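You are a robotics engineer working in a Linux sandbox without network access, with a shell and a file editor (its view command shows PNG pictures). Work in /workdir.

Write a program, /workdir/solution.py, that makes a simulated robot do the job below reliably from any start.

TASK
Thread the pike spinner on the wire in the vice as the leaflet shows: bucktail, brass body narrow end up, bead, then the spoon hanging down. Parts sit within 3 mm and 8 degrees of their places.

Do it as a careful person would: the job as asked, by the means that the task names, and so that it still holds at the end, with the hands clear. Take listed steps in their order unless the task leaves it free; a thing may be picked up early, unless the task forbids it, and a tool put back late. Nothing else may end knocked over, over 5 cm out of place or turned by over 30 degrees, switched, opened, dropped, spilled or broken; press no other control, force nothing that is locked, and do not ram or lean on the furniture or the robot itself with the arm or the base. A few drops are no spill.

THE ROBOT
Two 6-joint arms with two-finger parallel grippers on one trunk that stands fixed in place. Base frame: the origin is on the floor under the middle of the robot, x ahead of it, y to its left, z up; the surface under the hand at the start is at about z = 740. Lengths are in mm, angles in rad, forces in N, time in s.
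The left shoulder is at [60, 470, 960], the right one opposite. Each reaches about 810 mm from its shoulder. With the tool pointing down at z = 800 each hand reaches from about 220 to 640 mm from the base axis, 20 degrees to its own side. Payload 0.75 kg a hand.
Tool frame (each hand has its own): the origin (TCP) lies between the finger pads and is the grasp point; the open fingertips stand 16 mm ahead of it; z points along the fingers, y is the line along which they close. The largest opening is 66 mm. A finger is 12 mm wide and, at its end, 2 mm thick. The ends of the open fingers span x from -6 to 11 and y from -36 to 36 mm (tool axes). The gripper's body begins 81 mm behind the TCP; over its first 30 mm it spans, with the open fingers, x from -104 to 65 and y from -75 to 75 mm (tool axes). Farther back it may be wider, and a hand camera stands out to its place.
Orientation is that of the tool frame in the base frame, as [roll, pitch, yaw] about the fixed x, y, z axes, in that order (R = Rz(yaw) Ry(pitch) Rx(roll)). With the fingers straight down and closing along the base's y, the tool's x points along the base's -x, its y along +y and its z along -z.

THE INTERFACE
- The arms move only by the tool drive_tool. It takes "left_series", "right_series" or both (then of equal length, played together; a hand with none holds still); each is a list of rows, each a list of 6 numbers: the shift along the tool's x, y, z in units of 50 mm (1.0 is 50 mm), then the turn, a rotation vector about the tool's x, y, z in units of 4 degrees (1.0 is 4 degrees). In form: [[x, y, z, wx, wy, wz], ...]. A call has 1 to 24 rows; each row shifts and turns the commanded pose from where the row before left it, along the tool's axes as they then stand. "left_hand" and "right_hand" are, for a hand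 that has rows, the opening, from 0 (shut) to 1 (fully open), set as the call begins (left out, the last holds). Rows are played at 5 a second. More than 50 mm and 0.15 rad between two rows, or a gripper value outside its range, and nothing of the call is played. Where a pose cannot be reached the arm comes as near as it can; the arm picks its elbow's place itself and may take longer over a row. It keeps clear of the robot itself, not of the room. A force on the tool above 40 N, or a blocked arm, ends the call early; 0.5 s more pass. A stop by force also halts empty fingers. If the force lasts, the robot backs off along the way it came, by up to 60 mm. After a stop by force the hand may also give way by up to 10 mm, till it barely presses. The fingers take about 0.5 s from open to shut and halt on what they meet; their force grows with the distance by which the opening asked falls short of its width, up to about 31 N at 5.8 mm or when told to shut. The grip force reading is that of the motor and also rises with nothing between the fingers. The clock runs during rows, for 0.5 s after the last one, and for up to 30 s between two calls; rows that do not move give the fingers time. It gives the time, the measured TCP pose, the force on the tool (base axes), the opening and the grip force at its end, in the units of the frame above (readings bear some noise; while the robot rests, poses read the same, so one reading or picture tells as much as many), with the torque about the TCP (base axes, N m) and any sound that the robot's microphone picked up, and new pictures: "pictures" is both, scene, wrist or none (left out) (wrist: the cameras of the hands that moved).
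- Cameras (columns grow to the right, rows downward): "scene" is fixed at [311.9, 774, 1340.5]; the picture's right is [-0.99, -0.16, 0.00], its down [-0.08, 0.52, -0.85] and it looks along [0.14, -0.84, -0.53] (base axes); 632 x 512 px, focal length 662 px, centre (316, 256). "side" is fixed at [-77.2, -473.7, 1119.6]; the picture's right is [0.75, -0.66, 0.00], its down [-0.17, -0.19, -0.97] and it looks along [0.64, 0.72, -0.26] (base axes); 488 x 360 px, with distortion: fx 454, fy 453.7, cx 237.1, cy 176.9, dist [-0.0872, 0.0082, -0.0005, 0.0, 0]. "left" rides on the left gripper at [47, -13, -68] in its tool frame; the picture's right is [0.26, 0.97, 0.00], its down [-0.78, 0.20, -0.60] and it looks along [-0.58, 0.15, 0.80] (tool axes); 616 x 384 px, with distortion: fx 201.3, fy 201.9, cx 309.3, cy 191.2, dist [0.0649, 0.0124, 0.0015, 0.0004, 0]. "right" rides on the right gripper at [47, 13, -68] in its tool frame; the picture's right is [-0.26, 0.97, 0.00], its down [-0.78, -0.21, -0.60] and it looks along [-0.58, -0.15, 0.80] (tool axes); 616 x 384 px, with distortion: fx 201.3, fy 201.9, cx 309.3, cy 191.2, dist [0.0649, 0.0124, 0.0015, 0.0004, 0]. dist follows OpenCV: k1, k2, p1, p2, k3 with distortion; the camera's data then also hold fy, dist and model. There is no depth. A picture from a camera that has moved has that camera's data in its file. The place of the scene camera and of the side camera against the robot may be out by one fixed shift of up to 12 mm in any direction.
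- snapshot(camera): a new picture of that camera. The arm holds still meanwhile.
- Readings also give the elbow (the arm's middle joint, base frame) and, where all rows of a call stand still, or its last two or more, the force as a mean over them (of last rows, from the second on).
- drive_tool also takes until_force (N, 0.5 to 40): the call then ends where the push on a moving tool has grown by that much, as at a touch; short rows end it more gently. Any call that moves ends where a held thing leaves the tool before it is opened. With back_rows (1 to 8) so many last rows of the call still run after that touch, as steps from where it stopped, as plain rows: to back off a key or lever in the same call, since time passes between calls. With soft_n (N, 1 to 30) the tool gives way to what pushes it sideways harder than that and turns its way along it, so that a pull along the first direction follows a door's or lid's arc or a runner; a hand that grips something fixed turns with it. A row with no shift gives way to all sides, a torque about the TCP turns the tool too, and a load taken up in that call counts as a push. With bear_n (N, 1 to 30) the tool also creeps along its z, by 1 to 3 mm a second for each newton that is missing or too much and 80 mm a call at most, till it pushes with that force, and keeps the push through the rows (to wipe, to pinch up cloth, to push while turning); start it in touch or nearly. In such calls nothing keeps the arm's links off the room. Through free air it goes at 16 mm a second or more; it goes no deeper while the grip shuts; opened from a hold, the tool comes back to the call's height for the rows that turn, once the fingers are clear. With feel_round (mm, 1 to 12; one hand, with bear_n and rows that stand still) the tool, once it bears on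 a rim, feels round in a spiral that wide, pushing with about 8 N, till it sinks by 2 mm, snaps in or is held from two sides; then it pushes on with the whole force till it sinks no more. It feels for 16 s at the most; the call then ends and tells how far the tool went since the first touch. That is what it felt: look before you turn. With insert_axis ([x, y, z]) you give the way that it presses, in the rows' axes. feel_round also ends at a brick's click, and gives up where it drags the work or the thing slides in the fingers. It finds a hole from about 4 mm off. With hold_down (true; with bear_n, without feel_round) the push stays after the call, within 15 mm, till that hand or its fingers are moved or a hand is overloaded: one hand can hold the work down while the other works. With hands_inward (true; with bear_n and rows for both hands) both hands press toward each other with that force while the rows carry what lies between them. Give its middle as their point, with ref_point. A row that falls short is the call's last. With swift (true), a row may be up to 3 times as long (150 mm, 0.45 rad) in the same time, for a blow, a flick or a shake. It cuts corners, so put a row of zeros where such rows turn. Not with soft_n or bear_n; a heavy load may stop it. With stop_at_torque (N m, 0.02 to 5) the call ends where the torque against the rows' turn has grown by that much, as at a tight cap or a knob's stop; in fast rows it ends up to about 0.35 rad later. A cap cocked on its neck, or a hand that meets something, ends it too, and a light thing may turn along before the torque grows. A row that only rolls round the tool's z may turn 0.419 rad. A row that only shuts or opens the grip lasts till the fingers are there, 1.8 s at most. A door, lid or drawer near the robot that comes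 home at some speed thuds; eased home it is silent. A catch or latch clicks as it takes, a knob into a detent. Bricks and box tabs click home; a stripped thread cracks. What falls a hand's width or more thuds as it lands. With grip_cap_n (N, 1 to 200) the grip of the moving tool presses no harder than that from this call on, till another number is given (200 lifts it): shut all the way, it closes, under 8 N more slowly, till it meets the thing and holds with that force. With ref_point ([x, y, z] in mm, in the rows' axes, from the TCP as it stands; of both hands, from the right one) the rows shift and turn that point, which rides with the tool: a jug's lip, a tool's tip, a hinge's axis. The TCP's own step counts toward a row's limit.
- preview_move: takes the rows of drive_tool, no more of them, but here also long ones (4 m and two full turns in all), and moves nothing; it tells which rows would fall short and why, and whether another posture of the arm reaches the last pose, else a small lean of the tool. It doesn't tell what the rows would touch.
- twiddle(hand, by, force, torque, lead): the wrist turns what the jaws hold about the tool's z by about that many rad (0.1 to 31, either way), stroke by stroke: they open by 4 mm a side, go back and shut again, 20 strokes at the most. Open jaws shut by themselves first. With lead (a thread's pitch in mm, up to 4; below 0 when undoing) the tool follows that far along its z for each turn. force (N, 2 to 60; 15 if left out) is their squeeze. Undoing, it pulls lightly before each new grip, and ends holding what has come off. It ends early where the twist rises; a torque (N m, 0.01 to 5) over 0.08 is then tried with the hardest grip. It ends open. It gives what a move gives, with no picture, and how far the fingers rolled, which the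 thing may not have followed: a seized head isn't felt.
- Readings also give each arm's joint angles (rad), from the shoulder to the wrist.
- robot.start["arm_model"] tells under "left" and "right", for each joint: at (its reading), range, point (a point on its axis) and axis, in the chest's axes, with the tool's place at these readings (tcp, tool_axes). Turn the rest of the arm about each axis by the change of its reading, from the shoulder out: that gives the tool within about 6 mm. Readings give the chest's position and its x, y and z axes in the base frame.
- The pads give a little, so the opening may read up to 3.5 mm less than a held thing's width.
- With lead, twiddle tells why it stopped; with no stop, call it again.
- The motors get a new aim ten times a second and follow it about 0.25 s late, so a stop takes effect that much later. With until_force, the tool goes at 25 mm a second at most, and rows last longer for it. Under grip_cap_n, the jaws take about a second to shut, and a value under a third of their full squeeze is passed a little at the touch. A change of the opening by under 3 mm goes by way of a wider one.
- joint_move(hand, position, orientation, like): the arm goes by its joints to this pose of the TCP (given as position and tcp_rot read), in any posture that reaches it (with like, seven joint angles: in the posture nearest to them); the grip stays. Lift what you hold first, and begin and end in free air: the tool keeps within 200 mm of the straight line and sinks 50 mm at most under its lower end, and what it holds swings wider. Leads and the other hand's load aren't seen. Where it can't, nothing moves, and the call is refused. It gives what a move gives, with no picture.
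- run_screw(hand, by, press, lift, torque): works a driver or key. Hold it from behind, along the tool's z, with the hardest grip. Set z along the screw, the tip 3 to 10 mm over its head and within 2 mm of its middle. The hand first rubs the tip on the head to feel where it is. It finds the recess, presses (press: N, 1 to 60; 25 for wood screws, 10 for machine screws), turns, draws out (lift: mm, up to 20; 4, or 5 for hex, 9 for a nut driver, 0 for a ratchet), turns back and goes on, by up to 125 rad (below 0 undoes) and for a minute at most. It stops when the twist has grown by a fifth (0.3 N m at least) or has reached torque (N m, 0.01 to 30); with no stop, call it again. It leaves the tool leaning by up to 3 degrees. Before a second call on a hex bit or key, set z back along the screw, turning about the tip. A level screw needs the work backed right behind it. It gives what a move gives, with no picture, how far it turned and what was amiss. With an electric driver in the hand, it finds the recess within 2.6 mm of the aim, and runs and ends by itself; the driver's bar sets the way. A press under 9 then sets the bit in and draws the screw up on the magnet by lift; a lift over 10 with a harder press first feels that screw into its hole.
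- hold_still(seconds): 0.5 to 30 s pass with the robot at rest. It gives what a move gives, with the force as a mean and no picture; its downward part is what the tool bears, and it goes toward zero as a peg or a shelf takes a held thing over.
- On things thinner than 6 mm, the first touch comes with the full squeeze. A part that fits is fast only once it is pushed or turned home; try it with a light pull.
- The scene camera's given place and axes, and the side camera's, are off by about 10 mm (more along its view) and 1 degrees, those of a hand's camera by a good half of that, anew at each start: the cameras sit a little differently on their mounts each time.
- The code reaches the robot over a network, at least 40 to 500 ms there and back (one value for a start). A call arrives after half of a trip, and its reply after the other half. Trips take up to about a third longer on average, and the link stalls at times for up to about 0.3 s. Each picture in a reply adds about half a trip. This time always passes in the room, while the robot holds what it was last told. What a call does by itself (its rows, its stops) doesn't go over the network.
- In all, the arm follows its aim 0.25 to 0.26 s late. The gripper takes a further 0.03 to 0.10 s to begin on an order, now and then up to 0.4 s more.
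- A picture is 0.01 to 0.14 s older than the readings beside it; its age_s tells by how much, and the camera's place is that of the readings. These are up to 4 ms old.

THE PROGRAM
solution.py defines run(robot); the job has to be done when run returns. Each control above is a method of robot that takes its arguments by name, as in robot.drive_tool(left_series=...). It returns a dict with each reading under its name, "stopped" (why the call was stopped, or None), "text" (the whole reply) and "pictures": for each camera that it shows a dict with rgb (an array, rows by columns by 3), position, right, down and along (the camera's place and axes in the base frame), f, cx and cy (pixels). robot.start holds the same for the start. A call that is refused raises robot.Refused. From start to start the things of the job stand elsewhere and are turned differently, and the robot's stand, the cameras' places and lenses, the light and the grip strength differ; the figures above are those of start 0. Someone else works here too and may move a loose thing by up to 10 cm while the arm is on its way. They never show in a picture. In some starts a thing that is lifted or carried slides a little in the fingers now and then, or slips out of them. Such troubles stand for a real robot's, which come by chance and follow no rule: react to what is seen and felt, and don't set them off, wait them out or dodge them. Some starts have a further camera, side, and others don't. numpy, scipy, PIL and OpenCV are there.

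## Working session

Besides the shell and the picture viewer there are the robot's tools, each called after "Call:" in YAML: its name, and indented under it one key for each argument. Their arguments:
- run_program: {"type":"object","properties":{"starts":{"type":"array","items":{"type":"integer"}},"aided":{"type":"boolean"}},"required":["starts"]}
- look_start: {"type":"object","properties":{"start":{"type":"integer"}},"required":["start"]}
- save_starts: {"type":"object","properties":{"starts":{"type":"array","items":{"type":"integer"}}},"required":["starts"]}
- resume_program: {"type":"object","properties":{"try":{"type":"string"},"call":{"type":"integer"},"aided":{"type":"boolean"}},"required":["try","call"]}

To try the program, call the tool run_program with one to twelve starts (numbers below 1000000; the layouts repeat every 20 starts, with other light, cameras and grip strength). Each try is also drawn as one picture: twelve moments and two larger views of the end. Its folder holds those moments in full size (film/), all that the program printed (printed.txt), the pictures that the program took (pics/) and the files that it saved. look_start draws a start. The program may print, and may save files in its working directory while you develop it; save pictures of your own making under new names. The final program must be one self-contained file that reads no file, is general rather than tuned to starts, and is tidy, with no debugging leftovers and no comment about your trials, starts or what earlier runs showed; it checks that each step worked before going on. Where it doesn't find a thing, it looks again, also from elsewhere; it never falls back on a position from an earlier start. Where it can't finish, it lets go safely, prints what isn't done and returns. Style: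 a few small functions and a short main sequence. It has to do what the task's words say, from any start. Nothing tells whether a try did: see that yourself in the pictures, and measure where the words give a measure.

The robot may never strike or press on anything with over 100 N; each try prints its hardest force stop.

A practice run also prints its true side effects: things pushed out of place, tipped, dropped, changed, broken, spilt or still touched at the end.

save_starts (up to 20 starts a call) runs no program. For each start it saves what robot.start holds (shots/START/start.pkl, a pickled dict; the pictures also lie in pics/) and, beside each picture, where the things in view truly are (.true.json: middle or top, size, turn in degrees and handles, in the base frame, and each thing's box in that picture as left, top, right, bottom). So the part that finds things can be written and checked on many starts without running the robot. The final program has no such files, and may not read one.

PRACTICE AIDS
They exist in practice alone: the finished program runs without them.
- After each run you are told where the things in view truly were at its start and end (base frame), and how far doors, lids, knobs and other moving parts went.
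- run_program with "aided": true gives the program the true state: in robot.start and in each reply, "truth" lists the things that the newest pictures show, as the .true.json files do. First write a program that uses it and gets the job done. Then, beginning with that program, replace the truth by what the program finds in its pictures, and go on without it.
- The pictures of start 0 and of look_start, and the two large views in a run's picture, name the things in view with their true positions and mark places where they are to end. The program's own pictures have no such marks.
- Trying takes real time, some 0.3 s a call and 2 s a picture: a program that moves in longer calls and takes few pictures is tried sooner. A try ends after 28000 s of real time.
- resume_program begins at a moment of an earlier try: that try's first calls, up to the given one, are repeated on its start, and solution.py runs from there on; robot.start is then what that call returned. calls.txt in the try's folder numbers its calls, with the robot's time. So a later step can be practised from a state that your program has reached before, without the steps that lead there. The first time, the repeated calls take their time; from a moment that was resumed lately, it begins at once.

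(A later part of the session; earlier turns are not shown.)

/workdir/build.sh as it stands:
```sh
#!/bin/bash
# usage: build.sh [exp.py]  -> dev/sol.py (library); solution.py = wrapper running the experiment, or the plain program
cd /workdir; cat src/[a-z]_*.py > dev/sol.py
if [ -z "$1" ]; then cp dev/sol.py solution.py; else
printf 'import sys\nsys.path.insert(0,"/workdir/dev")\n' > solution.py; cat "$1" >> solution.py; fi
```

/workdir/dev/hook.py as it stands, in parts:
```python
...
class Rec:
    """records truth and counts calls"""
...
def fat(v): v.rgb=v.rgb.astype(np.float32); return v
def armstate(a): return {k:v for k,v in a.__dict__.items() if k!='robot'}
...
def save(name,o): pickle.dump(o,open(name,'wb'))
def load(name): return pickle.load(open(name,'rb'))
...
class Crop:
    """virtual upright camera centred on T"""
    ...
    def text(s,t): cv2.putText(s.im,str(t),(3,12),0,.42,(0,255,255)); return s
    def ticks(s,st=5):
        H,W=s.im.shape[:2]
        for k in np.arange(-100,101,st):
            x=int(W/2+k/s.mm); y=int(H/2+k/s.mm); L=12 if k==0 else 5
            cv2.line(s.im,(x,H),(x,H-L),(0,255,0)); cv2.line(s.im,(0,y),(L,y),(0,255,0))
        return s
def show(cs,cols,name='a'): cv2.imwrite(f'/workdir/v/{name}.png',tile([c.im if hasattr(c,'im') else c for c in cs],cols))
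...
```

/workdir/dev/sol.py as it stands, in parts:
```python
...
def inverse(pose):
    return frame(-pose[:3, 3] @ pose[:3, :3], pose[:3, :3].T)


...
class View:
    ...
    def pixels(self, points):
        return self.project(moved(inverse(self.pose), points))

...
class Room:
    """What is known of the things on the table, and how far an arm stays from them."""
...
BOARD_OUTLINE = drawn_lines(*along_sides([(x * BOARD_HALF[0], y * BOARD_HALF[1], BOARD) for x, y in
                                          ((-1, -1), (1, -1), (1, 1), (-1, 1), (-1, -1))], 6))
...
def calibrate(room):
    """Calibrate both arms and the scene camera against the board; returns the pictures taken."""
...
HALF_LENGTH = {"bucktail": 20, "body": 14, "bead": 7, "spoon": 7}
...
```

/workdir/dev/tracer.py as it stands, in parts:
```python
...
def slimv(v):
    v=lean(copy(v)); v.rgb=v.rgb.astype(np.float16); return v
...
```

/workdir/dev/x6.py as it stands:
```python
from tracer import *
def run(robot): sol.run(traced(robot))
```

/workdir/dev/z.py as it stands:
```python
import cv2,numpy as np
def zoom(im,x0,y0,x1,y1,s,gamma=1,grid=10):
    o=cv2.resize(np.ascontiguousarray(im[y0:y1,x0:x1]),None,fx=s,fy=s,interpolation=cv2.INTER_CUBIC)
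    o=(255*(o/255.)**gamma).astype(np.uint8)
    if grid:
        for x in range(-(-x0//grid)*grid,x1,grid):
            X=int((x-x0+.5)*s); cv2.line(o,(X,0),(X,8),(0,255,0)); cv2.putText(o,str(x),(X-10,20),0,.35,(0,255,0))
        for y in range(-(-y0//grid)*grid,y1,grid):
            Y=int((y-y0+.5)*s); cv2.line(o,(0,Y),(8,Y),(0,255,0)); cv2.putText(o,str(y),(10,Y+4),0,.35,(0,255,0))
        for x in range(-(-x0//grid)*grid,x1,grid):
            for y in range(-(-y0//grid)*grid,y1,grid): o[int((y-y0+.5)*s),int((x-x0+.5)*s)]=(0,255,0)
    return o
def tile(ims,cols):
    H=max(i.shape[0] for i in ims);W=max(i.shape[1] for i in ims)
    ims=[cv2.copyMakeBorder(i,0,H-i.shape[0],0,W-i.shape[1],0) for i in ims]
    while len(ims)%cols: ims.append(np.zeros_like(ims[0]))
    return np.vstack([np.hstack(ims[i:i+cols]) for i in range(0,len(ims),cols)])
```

View /workdir/runs/028_start32/film.png

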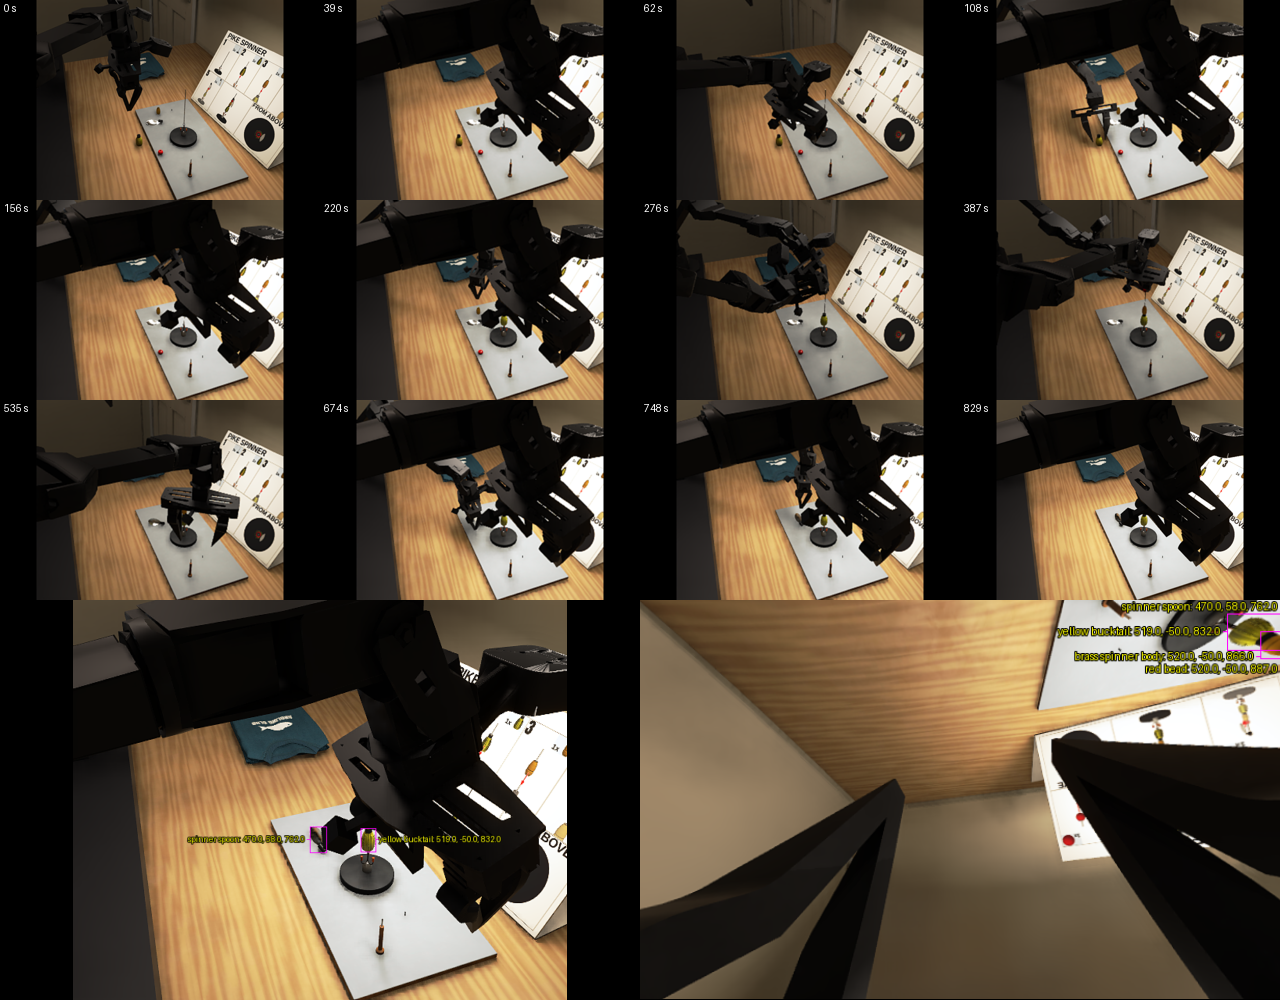

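```bash
cd /workdir && cat dev/hook.py dev/pics.py dev/lg.sh; ls runs/028_start32 runs/028_start32/pics | head -30; ls runs/028_start32/pics | wc -l; tail -130 runs/028_start32/calls.txt | cut -c1-150 | head -70
```

```text
import sol,pickle,time,numpy as np
from sol import *
np.set_printoptions(precision=2, suppress=True, linewidth=170)
class Rec:
    """records truth and counts calls"""
    def __init__(s,robot): s.robot=robot; s.Refused=robot.Refused; s.start=robot.start; s.truth={}; s.n=0; s.last=robot.start; s.note(robot.start)
    def note(s,r):
        for t in r.get('truth') or []: s.truth[t['name'].split()[-1]]=t
        if 'time' in r: s.last=r
        if r.get('stopped'): log(s.n,'STOP',r['stopped'])
    def __getattr__(s,k):
        f=getattr(s.robot,k)
        def g(**a):
            try: r=f(**a)
            except s.Refused as e: log('REFUSED',k,e); raise
            s.n+=1; s.note(r); return r
        return g
def slim(v):
    v=copy(v); v.__dict__={k:x for k,x in v.__dict__.items() if k in('rgb','focal','centre','dist','pose','joints','tool','width','hands')}; v.rgb=v.rgb.astype(np.float16); return v
def fat(v): v.rgb=v.rgb.astype(np.float32); return v
def armstate(a): return {k:v for k,v in a.__dict__.items() if k!='robot'}
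def mkarm(d,robot=None):
    a=Arm.__new__(Arm); a.__dict__.update(d); a.robot=robot; return a
def save(name,o): pickle.dump(o,open(name,'wb'))
def load(name): return pickle.load(open(name,'rb'))
import builtins
def log(*a):
    with open('log.txt','a') as f: builtins.print(*a,file=f)
def rel(robot,k):
    return np.array(robot.truth[k]['centre'])-np.array(robot.start_vice)*[1,1,0]
import glob,cv2
from z import tile
def data(s):
    d=load(glob.glob(f'/workdir/runs/01[01]_start{s}/cal.pkl')[0])
    for v in d['views']+sum(d['close'].values(),[]): fat(v)
    from truth import truth
    d['t0']=truth(s)
    for k in('t0','truth'):
        for t in d[k].values(): t['p']=np.array(t['centre'])-np.array(d['vice'])*[1,1,0]
    return d
class Crop:
    """virtual upright camera centred on T"""
    def __init__(s,v,T,mm=.2,size=(300,300),gamma=.8):
        s.v,s.T,s.mm,s.size=v,np.array(T,float),mm,size
        s.c=v.pose[:3,3]; s.z=unit(s.T-s.c); s.x=unit(np.cross(s.z,UP)); s.y=np.cross(s.z,s.x); s.d=np.linalg.norm(s.T-s.c)
        a,b=np.meshgrid((np.arange(size[0])-size[0]/2)*mm,(np.arange(size[1])-size[1]/2)*mm)
        g=v.pixels(s.T+a[...,None]*s.x+b[...,None]*s.y).astype(np.float32)
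        s.im=(255*np.clip(cv2.remap(np.ascontiguousarray(v.rgb[...,::-1]),g,None,cv2.INTER_CUBIC)/255,0,1)**gamma).astype(np.uint8)
    def uv(s,P):
        X=np.atleast_2d(P)-s.c; return np.c_[X@s.x,X@s.y]/(X@s.z)[:,None]*s.d/s.mm+np.array(s.size)/2
    def dots(s,P,col=(0,255,0),r=0):
        for u in s.uv(P):
            if r: cv2.circle(s.im,(int(round(u[0])),int(round(u[1]))),r,col,-1)
            else: cv2.rectangle(s.im,(int(u[0]),int(u[1])),(int(u[0])+1,int(u[1])+1),col,-1)
        return s
    def text(s,t): cv2.putText(s.im,str(t),(3,12),0,.42,(0,255,255)); return s
    def ticks(s,st=5):
        H,W=s.im.shape[:2]
        for k in np.arange(-100,101,st):
            x=int(W/2+k/s.mm); y=int(H/2+k/s.mm); L=12 if k==0 else 5
            cv2.line(s.im,(x,H),(x,H-L),(0,255,0)); cv2.line(s.im,(0,y),(L,y),(0,255,0))
        return s
def show(cs,cols,name='a'): cv2.imwrite(f'/workdir/v/{name}.png',tile([c.im if hasattr(c,'im') else c for c in cs],cols))
def closeviews(d,k):
    for v in d['close'][k]:
        v.mount=inverse(v.tool)@v.pose; v.fingers=finger_frames(inverse(v.mount),66)
    return d['close'][k]
def draw(name,v,pose,mm=.25,size=(260,240),at=None):
    P,n=silhouette(name)(v,inverse(v.pose)@pose)
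    return Crop(v,moved(pose,[6,0,-18] if name=='spoon' else [0,0,0]) if at is None else at,mm,size).dots(moved(pose,P))
def angles(T): return np.array([bearing(T[:3,2]),np.degrees(np.arccos(np.clip(T[2,2],-1,1))),np.degrees(np.arctan2(T[2,1],-T[2,0]))]).round()
def dataroom(d):
    arms=[mkarm(a) for a in d['arms']]; room=Room.__new__(Room); room.arms=arms; room.loose={}; room.balks=[]; room.leaflet=d['leaflet']
    for a in arms: a.held=None
    for v in d['views']: v.fingers=[]
    for v in d['views'][:-1]:
        a=min(arms,key=lambda a:np.abs(a.tool(v.joints)@a.mount-v.pose).max()); v.fingers=finger_frames(inverse(a.mount),66)
    return room

def lean(v):
    v.__dict__={k:x for k,x in v.__dict__.items() if k not in('tone','warmth','light')}; return v
def checkpoint(robot,room,name,**more):
    rs=[a.robot for a in room.arms]
    for a in room.arms: a.robot=None
    room.robot=None
    save(f'ck_{name}.pkl',dict(room=room,n=robot.n,time=robot.last['time'],vice=robot.start_vice,**more))
    for a,r in zip(room.arms,rs): a.robot=room.robot=r
    log('checkpoint',name,robot.n,robot.last['time'])
def restore(robot,path):
    d=load(path); robot=Rec(robot); robot.n=d['n']; robot.start_vice=d['vice']
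    for a in d['room'].arms: a.robot=d['room'].robot=robot; a.read(robot.start)
    return robot,d['room'],d

def find_checkpoint(robot,pattern):
    def off(f):
        d=load(f); return sum(np.abs(a.joints-np.delete(robot.start[a.side+'_joint angles'],2)).sum() for a in d['room'].arms)+abs(d['time']-robot.start['time'])/100
    f=min(glob.glob(f'/workdir/runs/{pattern}/ck_*.pkl'),key=off); print(f,round(off(f),3)); return restore(robot,f)
from hook import *
import sys
run,first,n=sys.argv[1],int(sys.argv[2]),int(sys.argv[3])
L=[f for f in sorted(glob.glob(f'/workdir/runs/{run}/pics/*.png'),key=lambda f:int(f.split('/')[-1].split('_')[0])) if int(f.split('/')[-1].split('_')[0])>=first][:n]
o=[]
for f in L:
    i=cv2.imread(f); c=i[50:300,183:433] if 'scene' not in f else cv2.resize(i,(250,250)); c=cv2.resize(c,None,fx=1.3,fy=1.3,interpolation=cv2.INTER_CUBIC); c=(255*(c/255)**.7).astype(np.uint8); cv2.putText(c,f.split('/')[-1],(3,12),0,.45,(0,255,255)); o.append(c)
show(o,4)
#!/bin/bash
# lg.sh run-glob [regex]
for d in /workdir/runs/$1; do echo "== $(basename $d)"; grep -v checkpoint $d/log.txt | grep -E "${2:-.}" | sed 's/  */ /g; s/\[ /[/g; s/ \]/]/g; s/\. / /g; s/\.\]/]/g' | cut -c1-170; done
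runs/028_start32:
calls.txt
film
film.png
pics
printed.txt
solution.py

runs/028_start32/pics:
000_left.json
000_left.png
000_right.json
000_right.png
000_scene.json
000_scene.png
000_side.json
000_side.png
011_left.json
011_left.png
015_left.json
015_left.png
018_left.json
018_left.png
022_left.json
022_left.png
026_left.json
026_left.png
032_right.json
032_right.png
036_right.json
234
308 591.6 s drive_tool
309 592.5 s joint_move
310 593.5 s drive_tool
311 596.6 s drive_tool
312 597.6 s joint_move
313 598.5 s drive_tool
314 603.1 s drive_tool
315 604.1 s joint_move
316 605.0 s drive_tool
317 609.0 s drive_tool
318 610.0 s joint_move
319 612.1 s drive_tool
320 613.1 s joint_move
321 614.1 s drive_tool
322 616.8 s drive_tool
323 617.8 s joint_move
324 618.7 s drive_tool
325 622.0 s drive_tool
326 623.0 s joint_move
327 624.0 s drive_tool
328 627.1 s drive_tool
329 628.1 s joint_move
330 629.1 s drive_tool
331 633.1 s drive_tool
332 634.1 s joint_move
333 635.0 s drive_tool
334 638.5 s drive_tool
335 639.5 s joint_move
336 639.7 s snapshot
337 646.3 s drive_tool
338 647.3 s joint_move
339 648.3 s drive_tool
340 652.2 s drive_tool
341 653.1 s joint_move
342 654.1 s drive_tool
343 656.5 s drive_tool
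344 657.4 s joint_move
345 658.3 s drive_tool
346 664.0 s drive_tool
347 664.9 s joint_move
348 665.9 s drive_tool
349 668.0 s drive_tool
350 669.3 s drive_tool
351 671.1 s drive_tool
352 672.6 s drive_tool
353 673.6 s drive_tool
354 675.5 s drive_tool
355 677.4 s drive_tool
356 679.4 s drive_tool
357 683.4 s drive_tool
358 684.4 s joint_move
359 686.4 s drive_tool
360 690.0 s drive_tool
361 691.0 s joint_move
362 692.0 s drive_tool
363 695.9 s drive_tool
364 696.9 s joint_move
365 697.8 s drive_tool
366 700.2 s drive_tool
367 701.1 s joint_move
368 702.1 s drive_tool
369 709.4 s drive_tool
370 710.3 s joint_move
371 711.3 s drive_tool
372 713.4 s drive_tool
373 714.7 s drive_tool
374 716.5 s drive_tool
375 717.8 s drive_tool
376 718.8 s drive_tool
377 721.6 s drive_tool
```

```bash
cd /workdir && cp solution.py dev/plain_v1.py && ./build.sh dev/x6.py
```

```text
(no output)
```

Call:
run_program:
  starts: [31,32,33,34]
  aided: true

```text
start 31: the program ran to its end; ended at 935 s after 488 calls; force stops 0; side effects: none; picture: runs/029_start31/film.png
truly, at the start (base frame, mm): yellow bucktail middle [375.0, 52.0, 760.0], turned -35.0 degrees; brass spinner body middle [425.0, 222.0, 764.0], turned 113.0 degrees; red bead middle [428.0, 76.0, 757.0], turned -122.0 degrees; spinner spoon middle [376.0, -35.0, 744.0], turned 110.0 degrees; spinner vice middle [520.0, 150.0, 846.0], turned -90.0 degrees; spinner board middle [520.0, 150.0, 779.0], turned -90.0 degrees; pike spinner leaflet middle [774.0, 159.0, 873.0], turned -92.0 degrees
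truly, at the end (base frame, mm): yellow bucktail middle [521.0, 151.0, 832.0], turned -73.0 degrees; brass spinner body middle [520.0, 152.0, 866.0], turned 165.0 degrees; red bead middle [520.0, 152.0, 887.0], turned -143.0 degrees; spinner spoon middle [520.0, 147.0, 880.0], turned -91.0 degrees; spinner vice middle [520.0, 151.0, 846.0], turned -90.0 degrees
486 The spinner is threaded.

start 32: the program ran to its end; ended at 999 s after 495 calls; force stops 0; side effects: none; picture: runs/029_start32/film.png
truly, at the start (base frame, mm): yellow bucktail middle [377.0, -17.0, 760.0], turned -71.0 degrees; brass spinner body middle [486.0, 105.0, 764.0], turned 155.0 degrees; red bead middle [425.0, -91.0, 757.0], turned -97.0 degrees; spinner spoon middle [455.0, 57.0, 758.0], turned 131.0 degrees; spinner vice middle [520.0, -50.0, 846.0], turned -90.0 degrees; spinner board middle [520.0, -50.0, 779.0], turned -90.0 degrees
truly, at the end (base frame, mm): yellow bucktail middle [520.0, -49.0, 832.0], turned -26.0 degrees; brass spinner body middle [520.0, -49.0, 866.0], turned -170.0 degrees; red bead middle [520.0, -49.0, 887.0], turned -70.0 degrees; spinner spoon middle [520.0, -53.0, 880.0], turned -89.0 degrees
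243 Trying again: the spoon is not between the fingers.
380 Trying again: the spoon does not go on the wire.
493 The spinner is threaded.

start 33: the program ran to its end; ended at 546 s after 290 calls; force stops 0; side effects: none; picture: runs/029_start33/film.png
truly, at the start (base frame, mm): yellow bucktail middle [514.0, -72.0, 770.0], turned 14.0 degrees; brass spinner body middle [541.0, 218.0, 754.0], turned -138.0 degrees; red bead middle [452.0, 23.0, 747.0], turned -11.0 degrees; spinner spoon middle [488.0, -251.0, 744.0], turned 59.0 degrees; spinner vice middle [570.0, 0.0, 846.0], turned -90.0 degrees; spinner board middle [570.0, 0.0, 779.0], turned -90.0 degrees
truly, at the end (base frame, mm): yellow bucktail middle [569.0, -1.0, 832.0], turned 55.0 degrees; brass spinner body middle [569.0, 0.0, 866.0], turned -116.0 degrees; red bead middle [569.0, 0.0, 887.0], turned -74.0 degrees; spinner spoon middle [570.0, -5.0, 880.0], turned -90.0 degrees
288 The spinner is threaded.

start 34: the program ran to its end; ended at 1540 s after 808 calls; force stops 0; side effects: none; picture: runs/029_start34/film.png
truly, at the start (base frame, mm): yellow bucktail middle [501.0, 201.0, 770.0], turned -64.0 degrees; brass spinner body middle [375.0, 78.0, 754.0], turned -80.0 degrees; red bead middle [610.0, 60.0, 757.0], turned 5.0 degrees; spinner spoon middle [416.0, 28.0, 750.0], turned -178.0 degrees; spinner vice middle [520.0, 50.0, 846.0], turned -90.0 degrees; spinner board middle [520.0, 50.0, 779.0], turned -90.0 degrees
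truly, at the end (base frame, mm): yellow bucktail middle [521.0, 51.0, 832.0], turned -60.0 degrees; brass spinner body middle [521.0, 51.0, 866.0], turned -117.0 degrees; red bead middle [521.0, 50.0, 887.0], turned 171.0 degrees; spinner spoon middle [521.0, 46.0, 880.0], turned -89.0 degrees
153 Trying again: the body sticks on the wire.
219 Trying again: the body sticks on the wire.
284 Trying again: the body sticks on the wire.
438 Trying again: the bead does not sit in the fingers as it should.
501 Trying again: the bead sticks on the wire.
806 The spinner is threaded.
```

```bash
cd /workdir && dev/lg.sh '029_start32' | sed -n '/match spoon/,$p' | head -70; dev/lg.sh '029_start31' 'swivel|sleeve|seat spoon|align|STOP'
```

```text
231 match spoon 3 0.94 [-43.8 101.5 759.8] [-10 107 13] true [-65 107 758] y131 t107
231 relay ('left', 26, '[-57.4 120.8 760.2] [10 107 13]')
231 pick spoon left 1.7 hold [34.03 3.14 7.68] [0.95 0 0.31] heading None
243 PRINT Trying again: the spoon is not between the fingers.
259 match spoon 3 0.44 [-51.7 91.5 757.7] [-11 52 -146] true [-69 88 754] y-171 t63
294 survey spoon [-49 80 758]
303 match spoon 3 0.9 [-48.1 79.6 757.9] [-26 63 -163] true [-69 88 754] y-171 t63
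303 pick spoon left 1.6 hold [6.02 0 13.7] [-1 0 0.07] heading -49
319 picked w 8.4 hold [5.84 0.76 14.1]
323 alone [6.9 0 15.4] 0.61
330 sight tip [3.9 3.8 940] mouth [-2.9 3.2 19.8] hold [6.9 -0.2 13.2] 0.68 true [-4 11 947] y132 t5
333 sight tip [2.9 4.1 940] mouth [-0.3 0.2 14.1] hold [6.7 -0.4 12.5] 0.66 true [-2 8 942] y132 t1
340 sight tip [4.1 3.7 941] mouth [0.1 -0.3 11] hold [6.6 -0.4 13.3] 0.73 true [-2 8 939] y132 t1
348 sight tip [3.6 3.9 941] mouth [1.1 1 11.6] hold [6.7 -0.6 12.9] 0.71 true [-1 9 940] y132 t2
355 sight tip [3.2 4 941] mouth [0.1 -0 12] hold [6.3 -0.6 12.6] 0.52 true [-2 8 940] y132 t1
363 sight tip [3.3 4 940.5] mouth [1.3 1.4 11.7] hold [7.2 0.5 12.8] 0.62 true [-3 9 941] y132 t5
371 sight tip [3.4 4 940.5] mouth [-0.2 0.4 11.7] hold [7.2 -0.7 12.7] 0.64 true [-3 8 940] y132 t2
379 sight tip [5.4 3.2 942] mouth [-3.4 -2.3 -18.5] hold [6.3 -0 14.3] 0.52 true [-5 6 911] y131 t3
380 PRINT Trying again: the spoon does not go on the wire.
392 set down [-83 109.9 757.2] [-146 63 -163]
404 match spoon 3 0.9 [-83.1 110.6 758.1] [-146 63 -162] true [-67 124 754] y69 t63
404 pick spoon left -0.4 hold [4.01 0 11.04] [-0.72 0 -0.69] heading -49
419 picked w 8.5 hold [5.29 0.23 11.11]
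423 alone [1.9 0 19.9] 0.73
430 sight tip [0.4 1 943.5] mouth [-4.5 4.8 19.9] hold [4.6 -0.3 13.3] 0.9 true [-10 6 949] y160 t6
433 sight tip [0.7 0.9 944] mouth [-0.1 0.8 9.8] hold [4.5 -0.4 13.5] 0.9 true [-7 3 939] y161 t1
439 sight tip [1.2 0.7 944.5] mouth [-0.3 0.8 -16.2] hold [4.4 -0.4 13.8] 0.73 true [-7 3 913] y161 t1
443 lowered [-0.2 0.6 902.3] [1.3, -1.5, 1.5]
447 swivel left [-199 -172] w 8.4 at [0.6 1 904.9] [71 0 117] yaw -172
459 seat spoon 2 0.81 [0.3 -0.3 901] [-161 8 -11] yaw -172 true [-4 0 880] y-171 t8 vice true [0 0 846] y-90 t0
459 sleeve right [-0.94 0 -0.34] 180
462 align 0.44 [-0.1 1 0]
466 align 0.44 [0.1 0.5 0.5]
481 swivel right [-172 -90] w 8.4 at [1.1 0.9 901.5] [178 0 92] yaw -90
493 seat spoon 2 0.86 [0 0.4 901] [-93 8 3] yaw -90 true [0 -3 880] y-89 t8 vice true [0 1 846] y-90 t0
493 PRINT The spinner is threaded.
== 029_start31
402 swivel left [-247 -227] w 8.6 at [1.8 1.8 903.6] [119 0 14] yaw 133
415 seat spoon 2 0.9 [0.2 0.8 901.1] [132 8 6] yaw 138 true [-4 3 880] y138 t8 vice true [0 1 846] y-90 t0
415 sleeve left [-0.64 0 -0.77] 150
420 align 0.51 [1.6 1.2 -0.4]
425 align 0.5 [2.4 0.9 0.4]
447 swivel left [138 263] w 8.4 at [-0.8 1.1 902.5] [49 0 -146] yaw -97
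459 seat spoon 2 0.89 [0.2 1.2 901.4] [-107 9 11] yaw -96 true [0 -3 880] y-98 t8 vice true [0 1 846] y-90 t0
459 sleeve left [-0.82 0 -0.57] 0
464 align 0.54 [2.5 -0.1 0.4]
468 align 0.53 [2.5 -0.2 0.4]
474 swivel left [-96 -90] w 8.6 at [2.6 0.1 901] [-102 1 12] yaw -90
486 seat spoon 2 0.83 [-0.2 0.8 901.4] [-90 9 1] yaw -89 true [0 -3 880] y-91 t8 vice true [0 1 846] y-90 t0
```

```bash
cd /workdir && dev/lg.sh '029_start34' | sed -n '/match body/,$p' | head -90
```

```text
115 match body 3 0.79 [-144.7 28.2 753.9] [-166 0 166] true [-145 28 754] y-80 t0
115 pick body right -0.3 hold [1.21 -0 6.94] [-0.64 0 -0.77] heading 49
128 picked w 12.9 hold [0.61 -0.45 6.72]
132 alone [7.5 -0.1 17.4] 0.91
137 sight tip [-0.9 -0.7 932.6] mouth [-0.2 -1.7 26.2] hold [8.4 0.1 15.6] 0.78 true [-2 -3 972] y-58 t2
140 sight tip [-1 -0.9 931.5] mouth [-1.4 -0.5 11] hold [8.6 0.2 15.6] 0.85 true [-2 -1 956] y-59 t1
146 sight tip [-0.2 -0.1 931.6] mouth [-0.2 -0.5 -15.7] hold [8.1 0.1 16.2] 0.74 true [-1 -1 929] y-59 t1
153 PRINT Trying again: the body sticks on the wire.
168 set down [-72 -120 764] [154 0 166]
180 match body 3 0.83 [-70.5 -117.3 764.2] [-40 0 40] true [-71 -117 764] y-127 t0
180 pick body right -0.4 hold [0.63 -0 4.94] [-0.64 0 -0.77] heading 49
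194 picked w 13.9 hold [0.88 -0.67 4.55]
198 alone [1.1 -0 4.5] 0.77
203 sight tip [-1.4 -0.6 930.8] mouth [0.5 0.5 27.1] hold [1.5 0.1 3.8] 0.69 true [-1 0 971] y-65 t1
206 sight tip [-0.8 -0.2 931.1] mouth [-1.1 -1.2 10.5] hold [1.4 0.1 3.9] 0.6 true [-2 -1 955] y-65 t1
212 sight tip [-0.4 0.1 930] mouth [0.6 0.4 -14.1] hold [1.1 -0 4.7] 0.59 true [-1 0 930] y-64 t1
219 PRINT Trying again: the body sticks on the wire.
234 set down [-72 -120 764] [-40 0 40]
246 match body 3 0.87 [-72.1 -117.7 764.3] [-21 0 21] true [-72 -118 764] y-125 t0
246 pick body right -0.4 hold [0.63 0 4.94] [-0.64 0 -0.77] heading 49
259 picked w 13.1 hold [-0.22 -0.38 5.28]
263 alone [0.1 0 6.5] 0.84
268 sight tip [-1.2 -0.9 930.9] mouth [1.4 0 32.2] hold [0.7 0.1 5.7] 0.77 true [0 0 977] y-58 t1
271 sight tip [-1.1 -0.5 932.6] mouth [-0.2 -1 9.1] hold [0.5 0 5.9] 0.82 true [-1 -1 955] y-58 t0
277 sight tip [0.2 0 930.5] mouth [1.4 0.3 -14.6] hold [0.5 0.1 6.3] 0.69 true [0 -1 929] y-58 t1
284 PRINT Trying again: the body sticks on the wire.
302 seat body 2 0.32 [0.2 -0.3 866.6] [140 2 -138] yaw 2 true [-97 -451 747] y-68 t93 vice true [0 0 846] y-90 t0
339 survey bead [88 11 757] spoon [-86 -16 759] body [-97 -444 747]
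348 match body 3 0.91 [-94.9 -450.2 747.5] [12 92 -2] true [-97 -451 747] y-68 t93
348 pick body right -0.7 hold [-0.86 -0 9.86] [-1 0 -0.03] heading 49
360 picked w 13.3 hold [-0.53 -0.18 9.67]
364 alone [-0.6 0.1 10.9] 0.74
369 sight tip [-1.4 -1.1 933.5] mouth [-1.6 -2 23.5] hold [0.8 0.2 8.2] 0.86 true [-2 -2 972] y-113 t1
372 sight tip [-0.8 0.1 932.5] mouth [0.5 0.6 10.5] hold [0.7 0.2 9.2] 0.85 true [-1 0 958] y-113 t4
378 sight tip [-0.1 0.5 935.2] mouth [0 0.5 -18] hold [0.3 -0 9.5] 0.77 true [-1 0 931] y-113 t2
384 lowered [0.6 0.6 872.5] [-3.9, -6.6, 4.2]
396 seat body 2 0.77 [0 0.6 866.2] [126 1 -124] yaw 2 true [0 1 866] y-113 t0 vice true [0 0 846] y-90 t0
405 match bead 3 0.73 [83.5 11.5 756.5] [50 0 -50] true [90 10 757] y5 t0
405 bore [83.5 11.5 756.5] [0 0 180]
405 pick bead left 0.8 hold [4.62 0 12] [-0.79 0 -0.62] heading -83
420 picked w 14.1 hold [5.02 -0.12 12.78]
424 alone [4.4 0.1 13.8] 0.95
429 sight tip [-2.5 -1 947.5] mouth [-2.4 2.8 15.1] hold [2.6 -1.3 9.7] 0.67 true [-3 3 962] y-8 t1
432 sight tip [-2 -2.7 945] mouth [1.4 0.3 7.2] hold [4.4 0.2 13.7] 0.91 true [0 1 956] y-8 t1
438 PRINT Trying again: the bead does not sit in the fingers as it should.
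454 set down [-72 -120 756.9] [0 0 180]
466 match bead 3 0.75 [-61.5 -126.8 757.5] [137 0 -137] true [-61 -126 757] y64 t0
466 bore [-61.5 -126.8 757.5] [0 0 180]
466 pick bead right -0.2 hold [4.07 0 11] [-0.64 0 -0.77] heading 49
478 picked w 14.4 hold [3.7 -0.01 10.97]
482 alone [5.4 0.1 11.2] 0.93
487 sight tip [-0.7 -0.1 935.3] mouth [1.7 1 23.4] hold [5.1 0 11.9] 0.63 true [0 1 965] y114 t3
490 sight tip [-1.2 -0.4 933.6] mouth [-1 -0.3 11.9] hold [5.6 0.1 10.8] 0.95 true [-2 0 952] y114 t3
496 sight tip [-0.2 0.5 930.5] mouth [-0.8 -1.5 -10.4] hold [5.9 0.2 10.4] 0.7 true [0 0 926] y114 t2
501 PRINT Trying again: the bead sticks on the wire.
514 set down [-72 -120 756.9] [0 0 180]
526 match bead 3 0.95 [-70.6 -118.7 757.9] [-69 0 69] true [-71 -118 757] y67 t0
526 bore [-70.6 -118.7 757.9] [0 0 180]
526 pick bead right -0.2 hold [3.91 0 10] [-0.79 0 -0.62] heading 79
542 picked w 14.1 hold [4.39 -0.87 10.21]
547 alone [4.5 0 10.3] 0.91
552 sight tip [0.1 1 934.5] mouth [-0.3 -1.3 22.2] hold [4.5 0 10.2] 0.92 true [0 0 963] y170 t1
555 sight tip [0.2 1.4 935] mouth [0.3 -0.9 8.6] hold [4.2 0.1 10.6] 0.91 true [0 0 950] y169 t1
561 sight tip [0.6 2.5 936.1] mouth [0.3 -0.4 -20.4] hold [3.7 -0.1 11.7] 0.85 true [0 1 922] y169 t0
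567 lowered [0.5 -0.1 893.1] [-1.5, 0.4, 5.0]
580 seat bead 2 0.93 [0.4 0.4 887.6] [117 2 -110] yaw 6 true [1 1 887] y169 t0 vice true [0 1 846] y-90 t0
590 match spoon 3 0.53 [-89.5 -12.4 757] [14 52 -144] true [-104 -22 750] y-178 t50
625 survey spoon [-86 -14 757]
634 match spoon 3 0.57 [-92.2 -17.2 756.7] [30 52 150] true [-104 -22 750] y-178 t50
669 survey spoon [-84 -16 759]
678 match spoon 3 0.73 [-92.2 -16.8 757.7] [28 51 164] true [-104 -22 750] y-178 t50
678 pick spoon left -0.4 hold [5.15 -0 10.21] [-0.99 0 -0.14] heading -43
693 picked w 8.2 hold [3.69 0.99 10.65]
697 alone [6.9 0.5 13.5] 0.76
706 sight tip [-6 -0 952.5] mouth [1.2 -1.8 8.9] hold [5.8 0.2 10.7] 0.81 true [-4 3 938] y137 t7
709 sight tip [-5.1 -1 950.5] mouth [0.2 1 15.5] hold [6 0.2 10.1] 0.78 true [-6 5 944] y137 t1
715 sight tip [-5.4 -0.7 951.4] mouth [0.6 0.4 -18.2] hold [6.1 -0 10] 0.62 true [-6 5 912] y137 t1
719 lowered [0 0.7 901.6] [-0.7, 1.8, 2.1]
727 swivel left [137 190] w 8.2 at [-4.7 7.1 908.6] [14 1 176] yaw -170
739 seat spoon 2 0.66 [-0 0.2 901.1] [-176 8 -21] yaw 163 true [-4 3 880] y153 t6 vice true [1 0 846] y-90 t0
739 sleeve left [-0.64 0 -0.77] 150
744 align 0.48 [-1.1 -2.4 0.8]
748 align 0.45 [-1 -2.4 0.8]
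763 swivel left [163 237] w 8.2 at [-1.9 1.8 902] [15 0 -139] yaw -123
775 seat spoon 2 0.74 [0.2 0.1 901.5] [-143 8 -5] yaw -149 true [-3 -3 880] y-148 t7 vice true [1 0 846] y-90 t0
775 sleeve right [-1 0 -0.09] 180
778 align 0.3 [-0 -0 -0.5]
782 align 0.33 [0 0 0]
794 swivel right [-149 -90] w 8.5 at [2.8 -0.1 900.8] [147 0 123] yaw -90
806 seat spoon 2 0.85 [0.6 1.4 901.6] [-70 5 -17] yaw -88 true [1 -4 880] y-89 t8 vice true [1 0 846] y-90 t0
```

```bash
cd /workdir/dev && ls ../runs/029_start34 | head -50 | tr '\n' ' '; cat ../runs/029_start34/pics/011_left.json; cat z.py | head -40; ls t*.py
```

```text
calls.txt ck_105.pkl ck_170.pkl ck_236.pkl ck_302.pkl ck_396.pkl ck_41.pkl ck_457.pkl ck_516.pkl ck_580.pkl ck_739.pkl ck_775.pkl d_hold_132.pkl d_hold_137.pkl d_hold_140.pkl d_hold_146.pkl d_hold_198.pkl d_hold_203.pkl d_hold_206.pkl d_hold_212.pkl d_hold_263.pkl d_hold_268.pkl d_hold_271.pkl d_hold_277.pkl d_hold_364.pkl d_hold_369.pkl d_hold_372.pkl d_hold_378.pkl d_hold_424.pkl d_hold_429.pkl d_hold_432.pkl d_hold_438.pkl d_hold_482.pkl d_hold_487.pkl d_hold_490.pkl d_hold_496.pkl d_hold_547.pkl d_hold_552.pkl d_hold_555.pkl d_hold_561.pkl d_hold_69.pkl d_hold_697.pkl d_hold_706.pkl d_hold_709.pkl d_hold_715.pkl d_hold_74.pkl d_hold_77.pkl d_hold_83.pkl d_match_590.pkl d_match_634.pkl {"position": [428.2, 295.4, 1033.9], "right": [0.6408, 0.7677, 0.0018], "down": [0.6117, -0.5119, 0.603], "along": [0.4639, -0.3853, -0.7976], "f": 201.3, "cx": 309.3, "cy": 191.2, "fy": 201.9, "dist": [0.0649, 0.0124, 0.0015, 0.0004, 0], "model": "radial", "age_s": 0.037}import cv2,numpy as np
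def zoom(im,x0,y0,x1,y1,s,gamma=1,grid=10):
    o=cv2.resize(np.ascontiguousarray(im[y0:y1,x0:x1]),None,fx=s,fy=s,interpolation=cv2.INTER_CUBIC)
    o=(255*(o/255.)**gamma).astype(np.uint8)
    if grid:
        for x in range(-(-x0//grid)*grid,x1,grid):
            X=int((x-x0+.5)*s); cv2.line(o,(X,0),(X,8),(0,255,0)); cv2.putText(o,str(x),(X-10,20),0,.35,(0,255,0))
        for y in range(-(-y0//grid)*grid,y1,grid):
            Y=int((y-y0+.5)*s); cv2.line(o,(0,Y),(8,Y),(0,255,0)); cv2.putText(o,str(y),(10,Y+4),0,.35,(0,255,0))
        for x in range(-(-x0//grid)*grid,x1,grid):
            for y in range(-(-y0//grid)*grid,y1,grid): o[int((y-y0+.5)*s),int((x-x0+.5)*s)]=(0,255,0)
    return o
def tile(ims,cols):
    H=max(i.shape[0] for i in ims);W=max(i.shape[1] for i in ims)
    ims=[cv2.copyMakeBorder(i,0,H-i.shape[0],0,W-i.shape[1],0) for i in ims]
    while len(ims)%cols: ims.append(np.zeros_like(ims[0]))
    return np.vstack([np.hstack(ims[i:i+cols]) for i in range(0,len(ims),cols)])
t1.py
t10.py
t11.py
t12.py
t13.py
t14.py
t15.py
t16.py
t17.py
t18.py
t19.py
t2.py
t20.py
t21.py
t22.py
t23.py
t3.py
t4.py
t5.py
t6.py
t7.py
t8.py
t9.py
tracer.py
truth.py
```

```bash
cd /workdir/dev && cat t21.py; ls ../runs/02[679]_*/d_hold* | wc -l; cat > t24.py <<'E'
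from hook import *
import sys,re
cs=[]
for f in sorted(glob.glob('/workdir/runs/029_start3[34]/d_hold_*.pkl')+glob.glob('/workdir/runs/027_start2[1-4]/d_hold_*.pkl')):
    name,views,tool,hold,o,tr=load(f)
    if len(views)<2: continue
    P=tool@o[0]
    if P[2,3]-HALF_LENGTH[name]<952: continue
    v=fat(views[1]); cs.append(Crop(v,[P[0,3],P[1,3],940],.3,(130,250)).ticks().text(f.split('start')[1][:2]+' '+name))
print(len(cs)); show(cs[:40],10)
E
rm -f ../v/a.png; python t24.py
```

```text
from hook import *
import sys
cs=[]
for f in sys.argv[1:]:
    name,V,tool,hold,o,t=load('/workdir/runs/'+f); print(f,hold[:3,3],o[0][:3,3],o[1],t)
    for v in V:
        fat(v); p=tool@o[0]; p0=tool@hold
        c=Crop(v,moved(p0,[4,0,-14]),.3,(330,330),.6).text(f[4:])
        c.dots(moved(p0,silhouette(name)(v,inverse(v.pose)@p0)[0]),(0,0,255)).dots(moved(p,silhouette(name)(v,inverse(v.pose)@p)[0])); cs.append(c)
show(cs,4)
256
42
```

View /workdir/v/a.png

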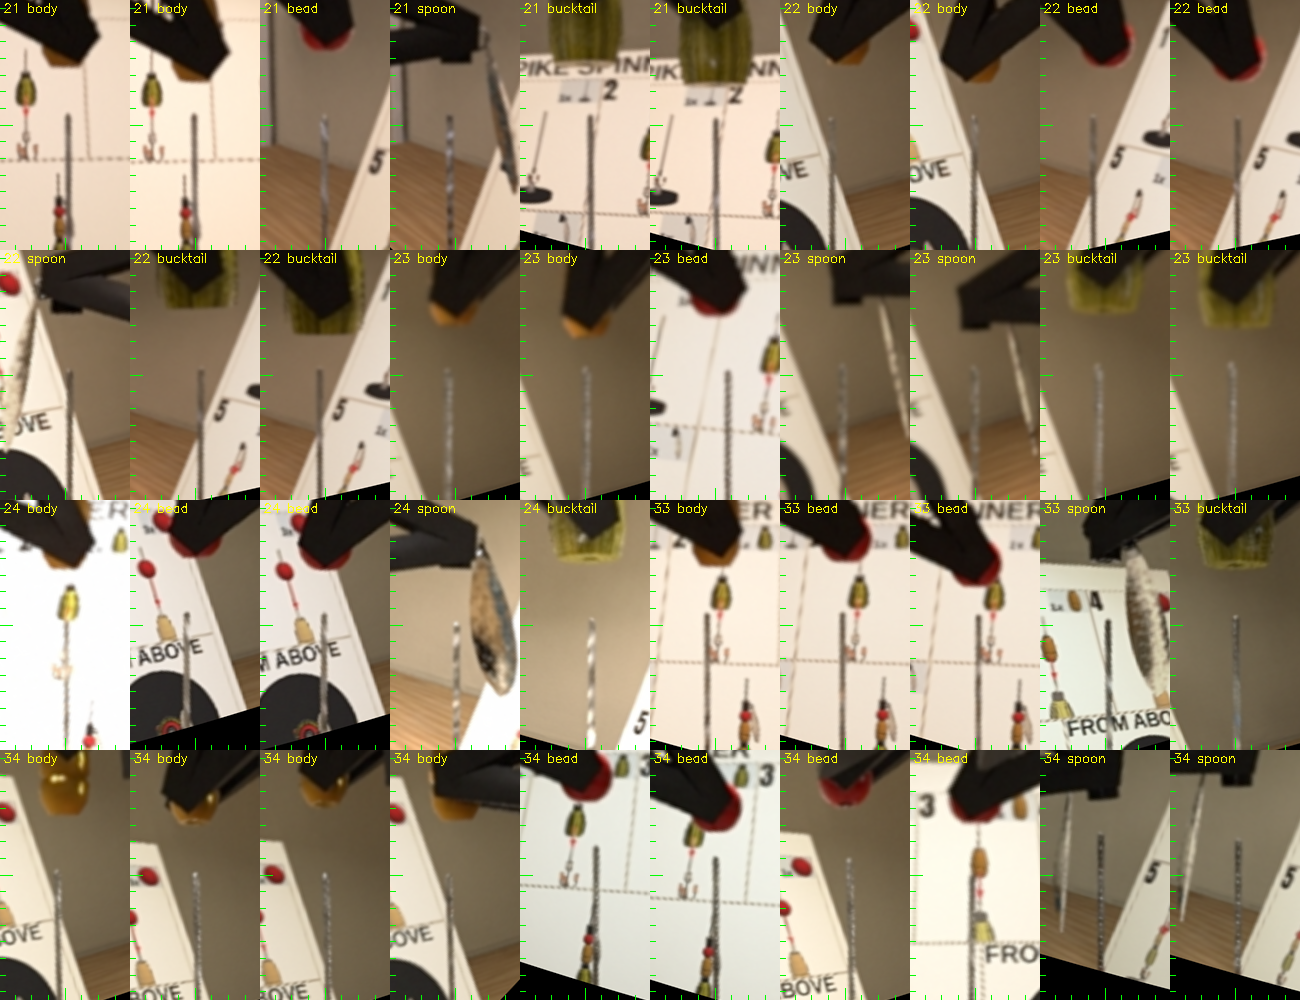

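```bash
cd /workdir/dev && cat > x7.py <<'E'
from tracer import *
def run(robot):
    robot=Rec(robot); room=Room(robot); views=calibrate(room)
    save('cal.pkl',dict(views=[slimv(v) for v in views],arms=[armstate(a) for a in room.arms],leaflet=room.leaflet,truth=robot.truth))
E
cd .. && ./build.sh dev/x7.py
```

```text
(no output)
```

Call:
run_program:
  starts: [34]
  aided: true

```text
start 34: the program ran to its end; ended at 65 s after 41 calls; force stops 0; side effects: none; picture: runs/030_start34/film.png
truly, at the start (base frame, mm): yellow bucktail middle [501.0, 201.0, 770.0], turned -64.0 degrees; brass spinner body middle [375.0, 78.0, 754.0], turned -80.0 degrees; red bead middle [610.0, 60.0, 757.0], turned 5.0 degrees; spinner spoon middle [416.0, 28.0, 750.0], turned -178.0 degrees; spinner vice middle [520.0, 50.0, 846.0], turned -90.0 degrees; spinner board middle [520.0, 50.0, 779.0], turned -90.0 degrees
truly, at the end (base frame, mm): yellow bucktail middle [501.0, 201.0, 770.0], turned -64.0 degrees; brass spinner body middle [375.0, 78.0, 754.0], turned -80.0 degrees; red bead middle [610.0, 60.0, 757.0], turned 5.0 degrees; spinner spoon middle [416.0, 28.0, 750.0], turned -178.0 degrees
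```

```bash
cd /workdir/dev && cat > t25.py <<'E'
from hook import *
import sys
d=load(sys.argv[1]); V=[fat(v) for v in d['views']]
for a in d['arms']: print(a['side'],a['base'][:3,3],np.degrees(a['offsets']),a['flange'][:3,3],a['mount'][:3,3])
ims=[]
for v in V[:int(sys.argv[2])]:
    im=np.ascontiguousarray((255*(v.rgb[...,::-1]/255)**.7).astype(np.uint8))
    P,n=BOARD_OUTLINE(v,inverse(v.pose))
    for u in v.pixels(np.r_[P,[(0,0,z) for z in (760,800,850,900,942)]]):
        if abs(u).max()<2000: cv2.rectangle(im,tuple(int(round(k)) for k in u),tuple(int(round(k))+0 for k in u),(0,255,0),-1)
    ims.append(im)
show(ims,2)
E
rm -f ../v/a.png; python t25.py ../runs/030_start34/cal.pkl 6; python -c "
from hook import *
r=load('../runs/029_start34/ck_41.pkl')['room']
for a in r.arms: print(a.side,a.base[:3,3],np.degrees(a.offsets),a.flange[:3,3])"
```

```text
left [-529.68  -43.89   17.76] [-0.17  1.71 -0.   -3.27  1.05  1.67] [-1.09  3.29  2.48] [ 46.97 -15.3  -72.13]
right [-563.5   -58.92    3.13] [-6.51  0.32 -0.22  1.38  1.79 -7.04] [ 0.57 -0.66  0.87] [ 44.02  11.55 -61.98]
left [-531.76  -42.36   18.81] [-0.01  1.78  0.01 -3.4   0.74  1.81] [-2.51  3.95  2.98]
right [-562.24  -59.5     0.32] [-6.44  0.21 -0.34  1.4   2.04 -7.01] [ 0.39 -0.25 -0.38]
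```

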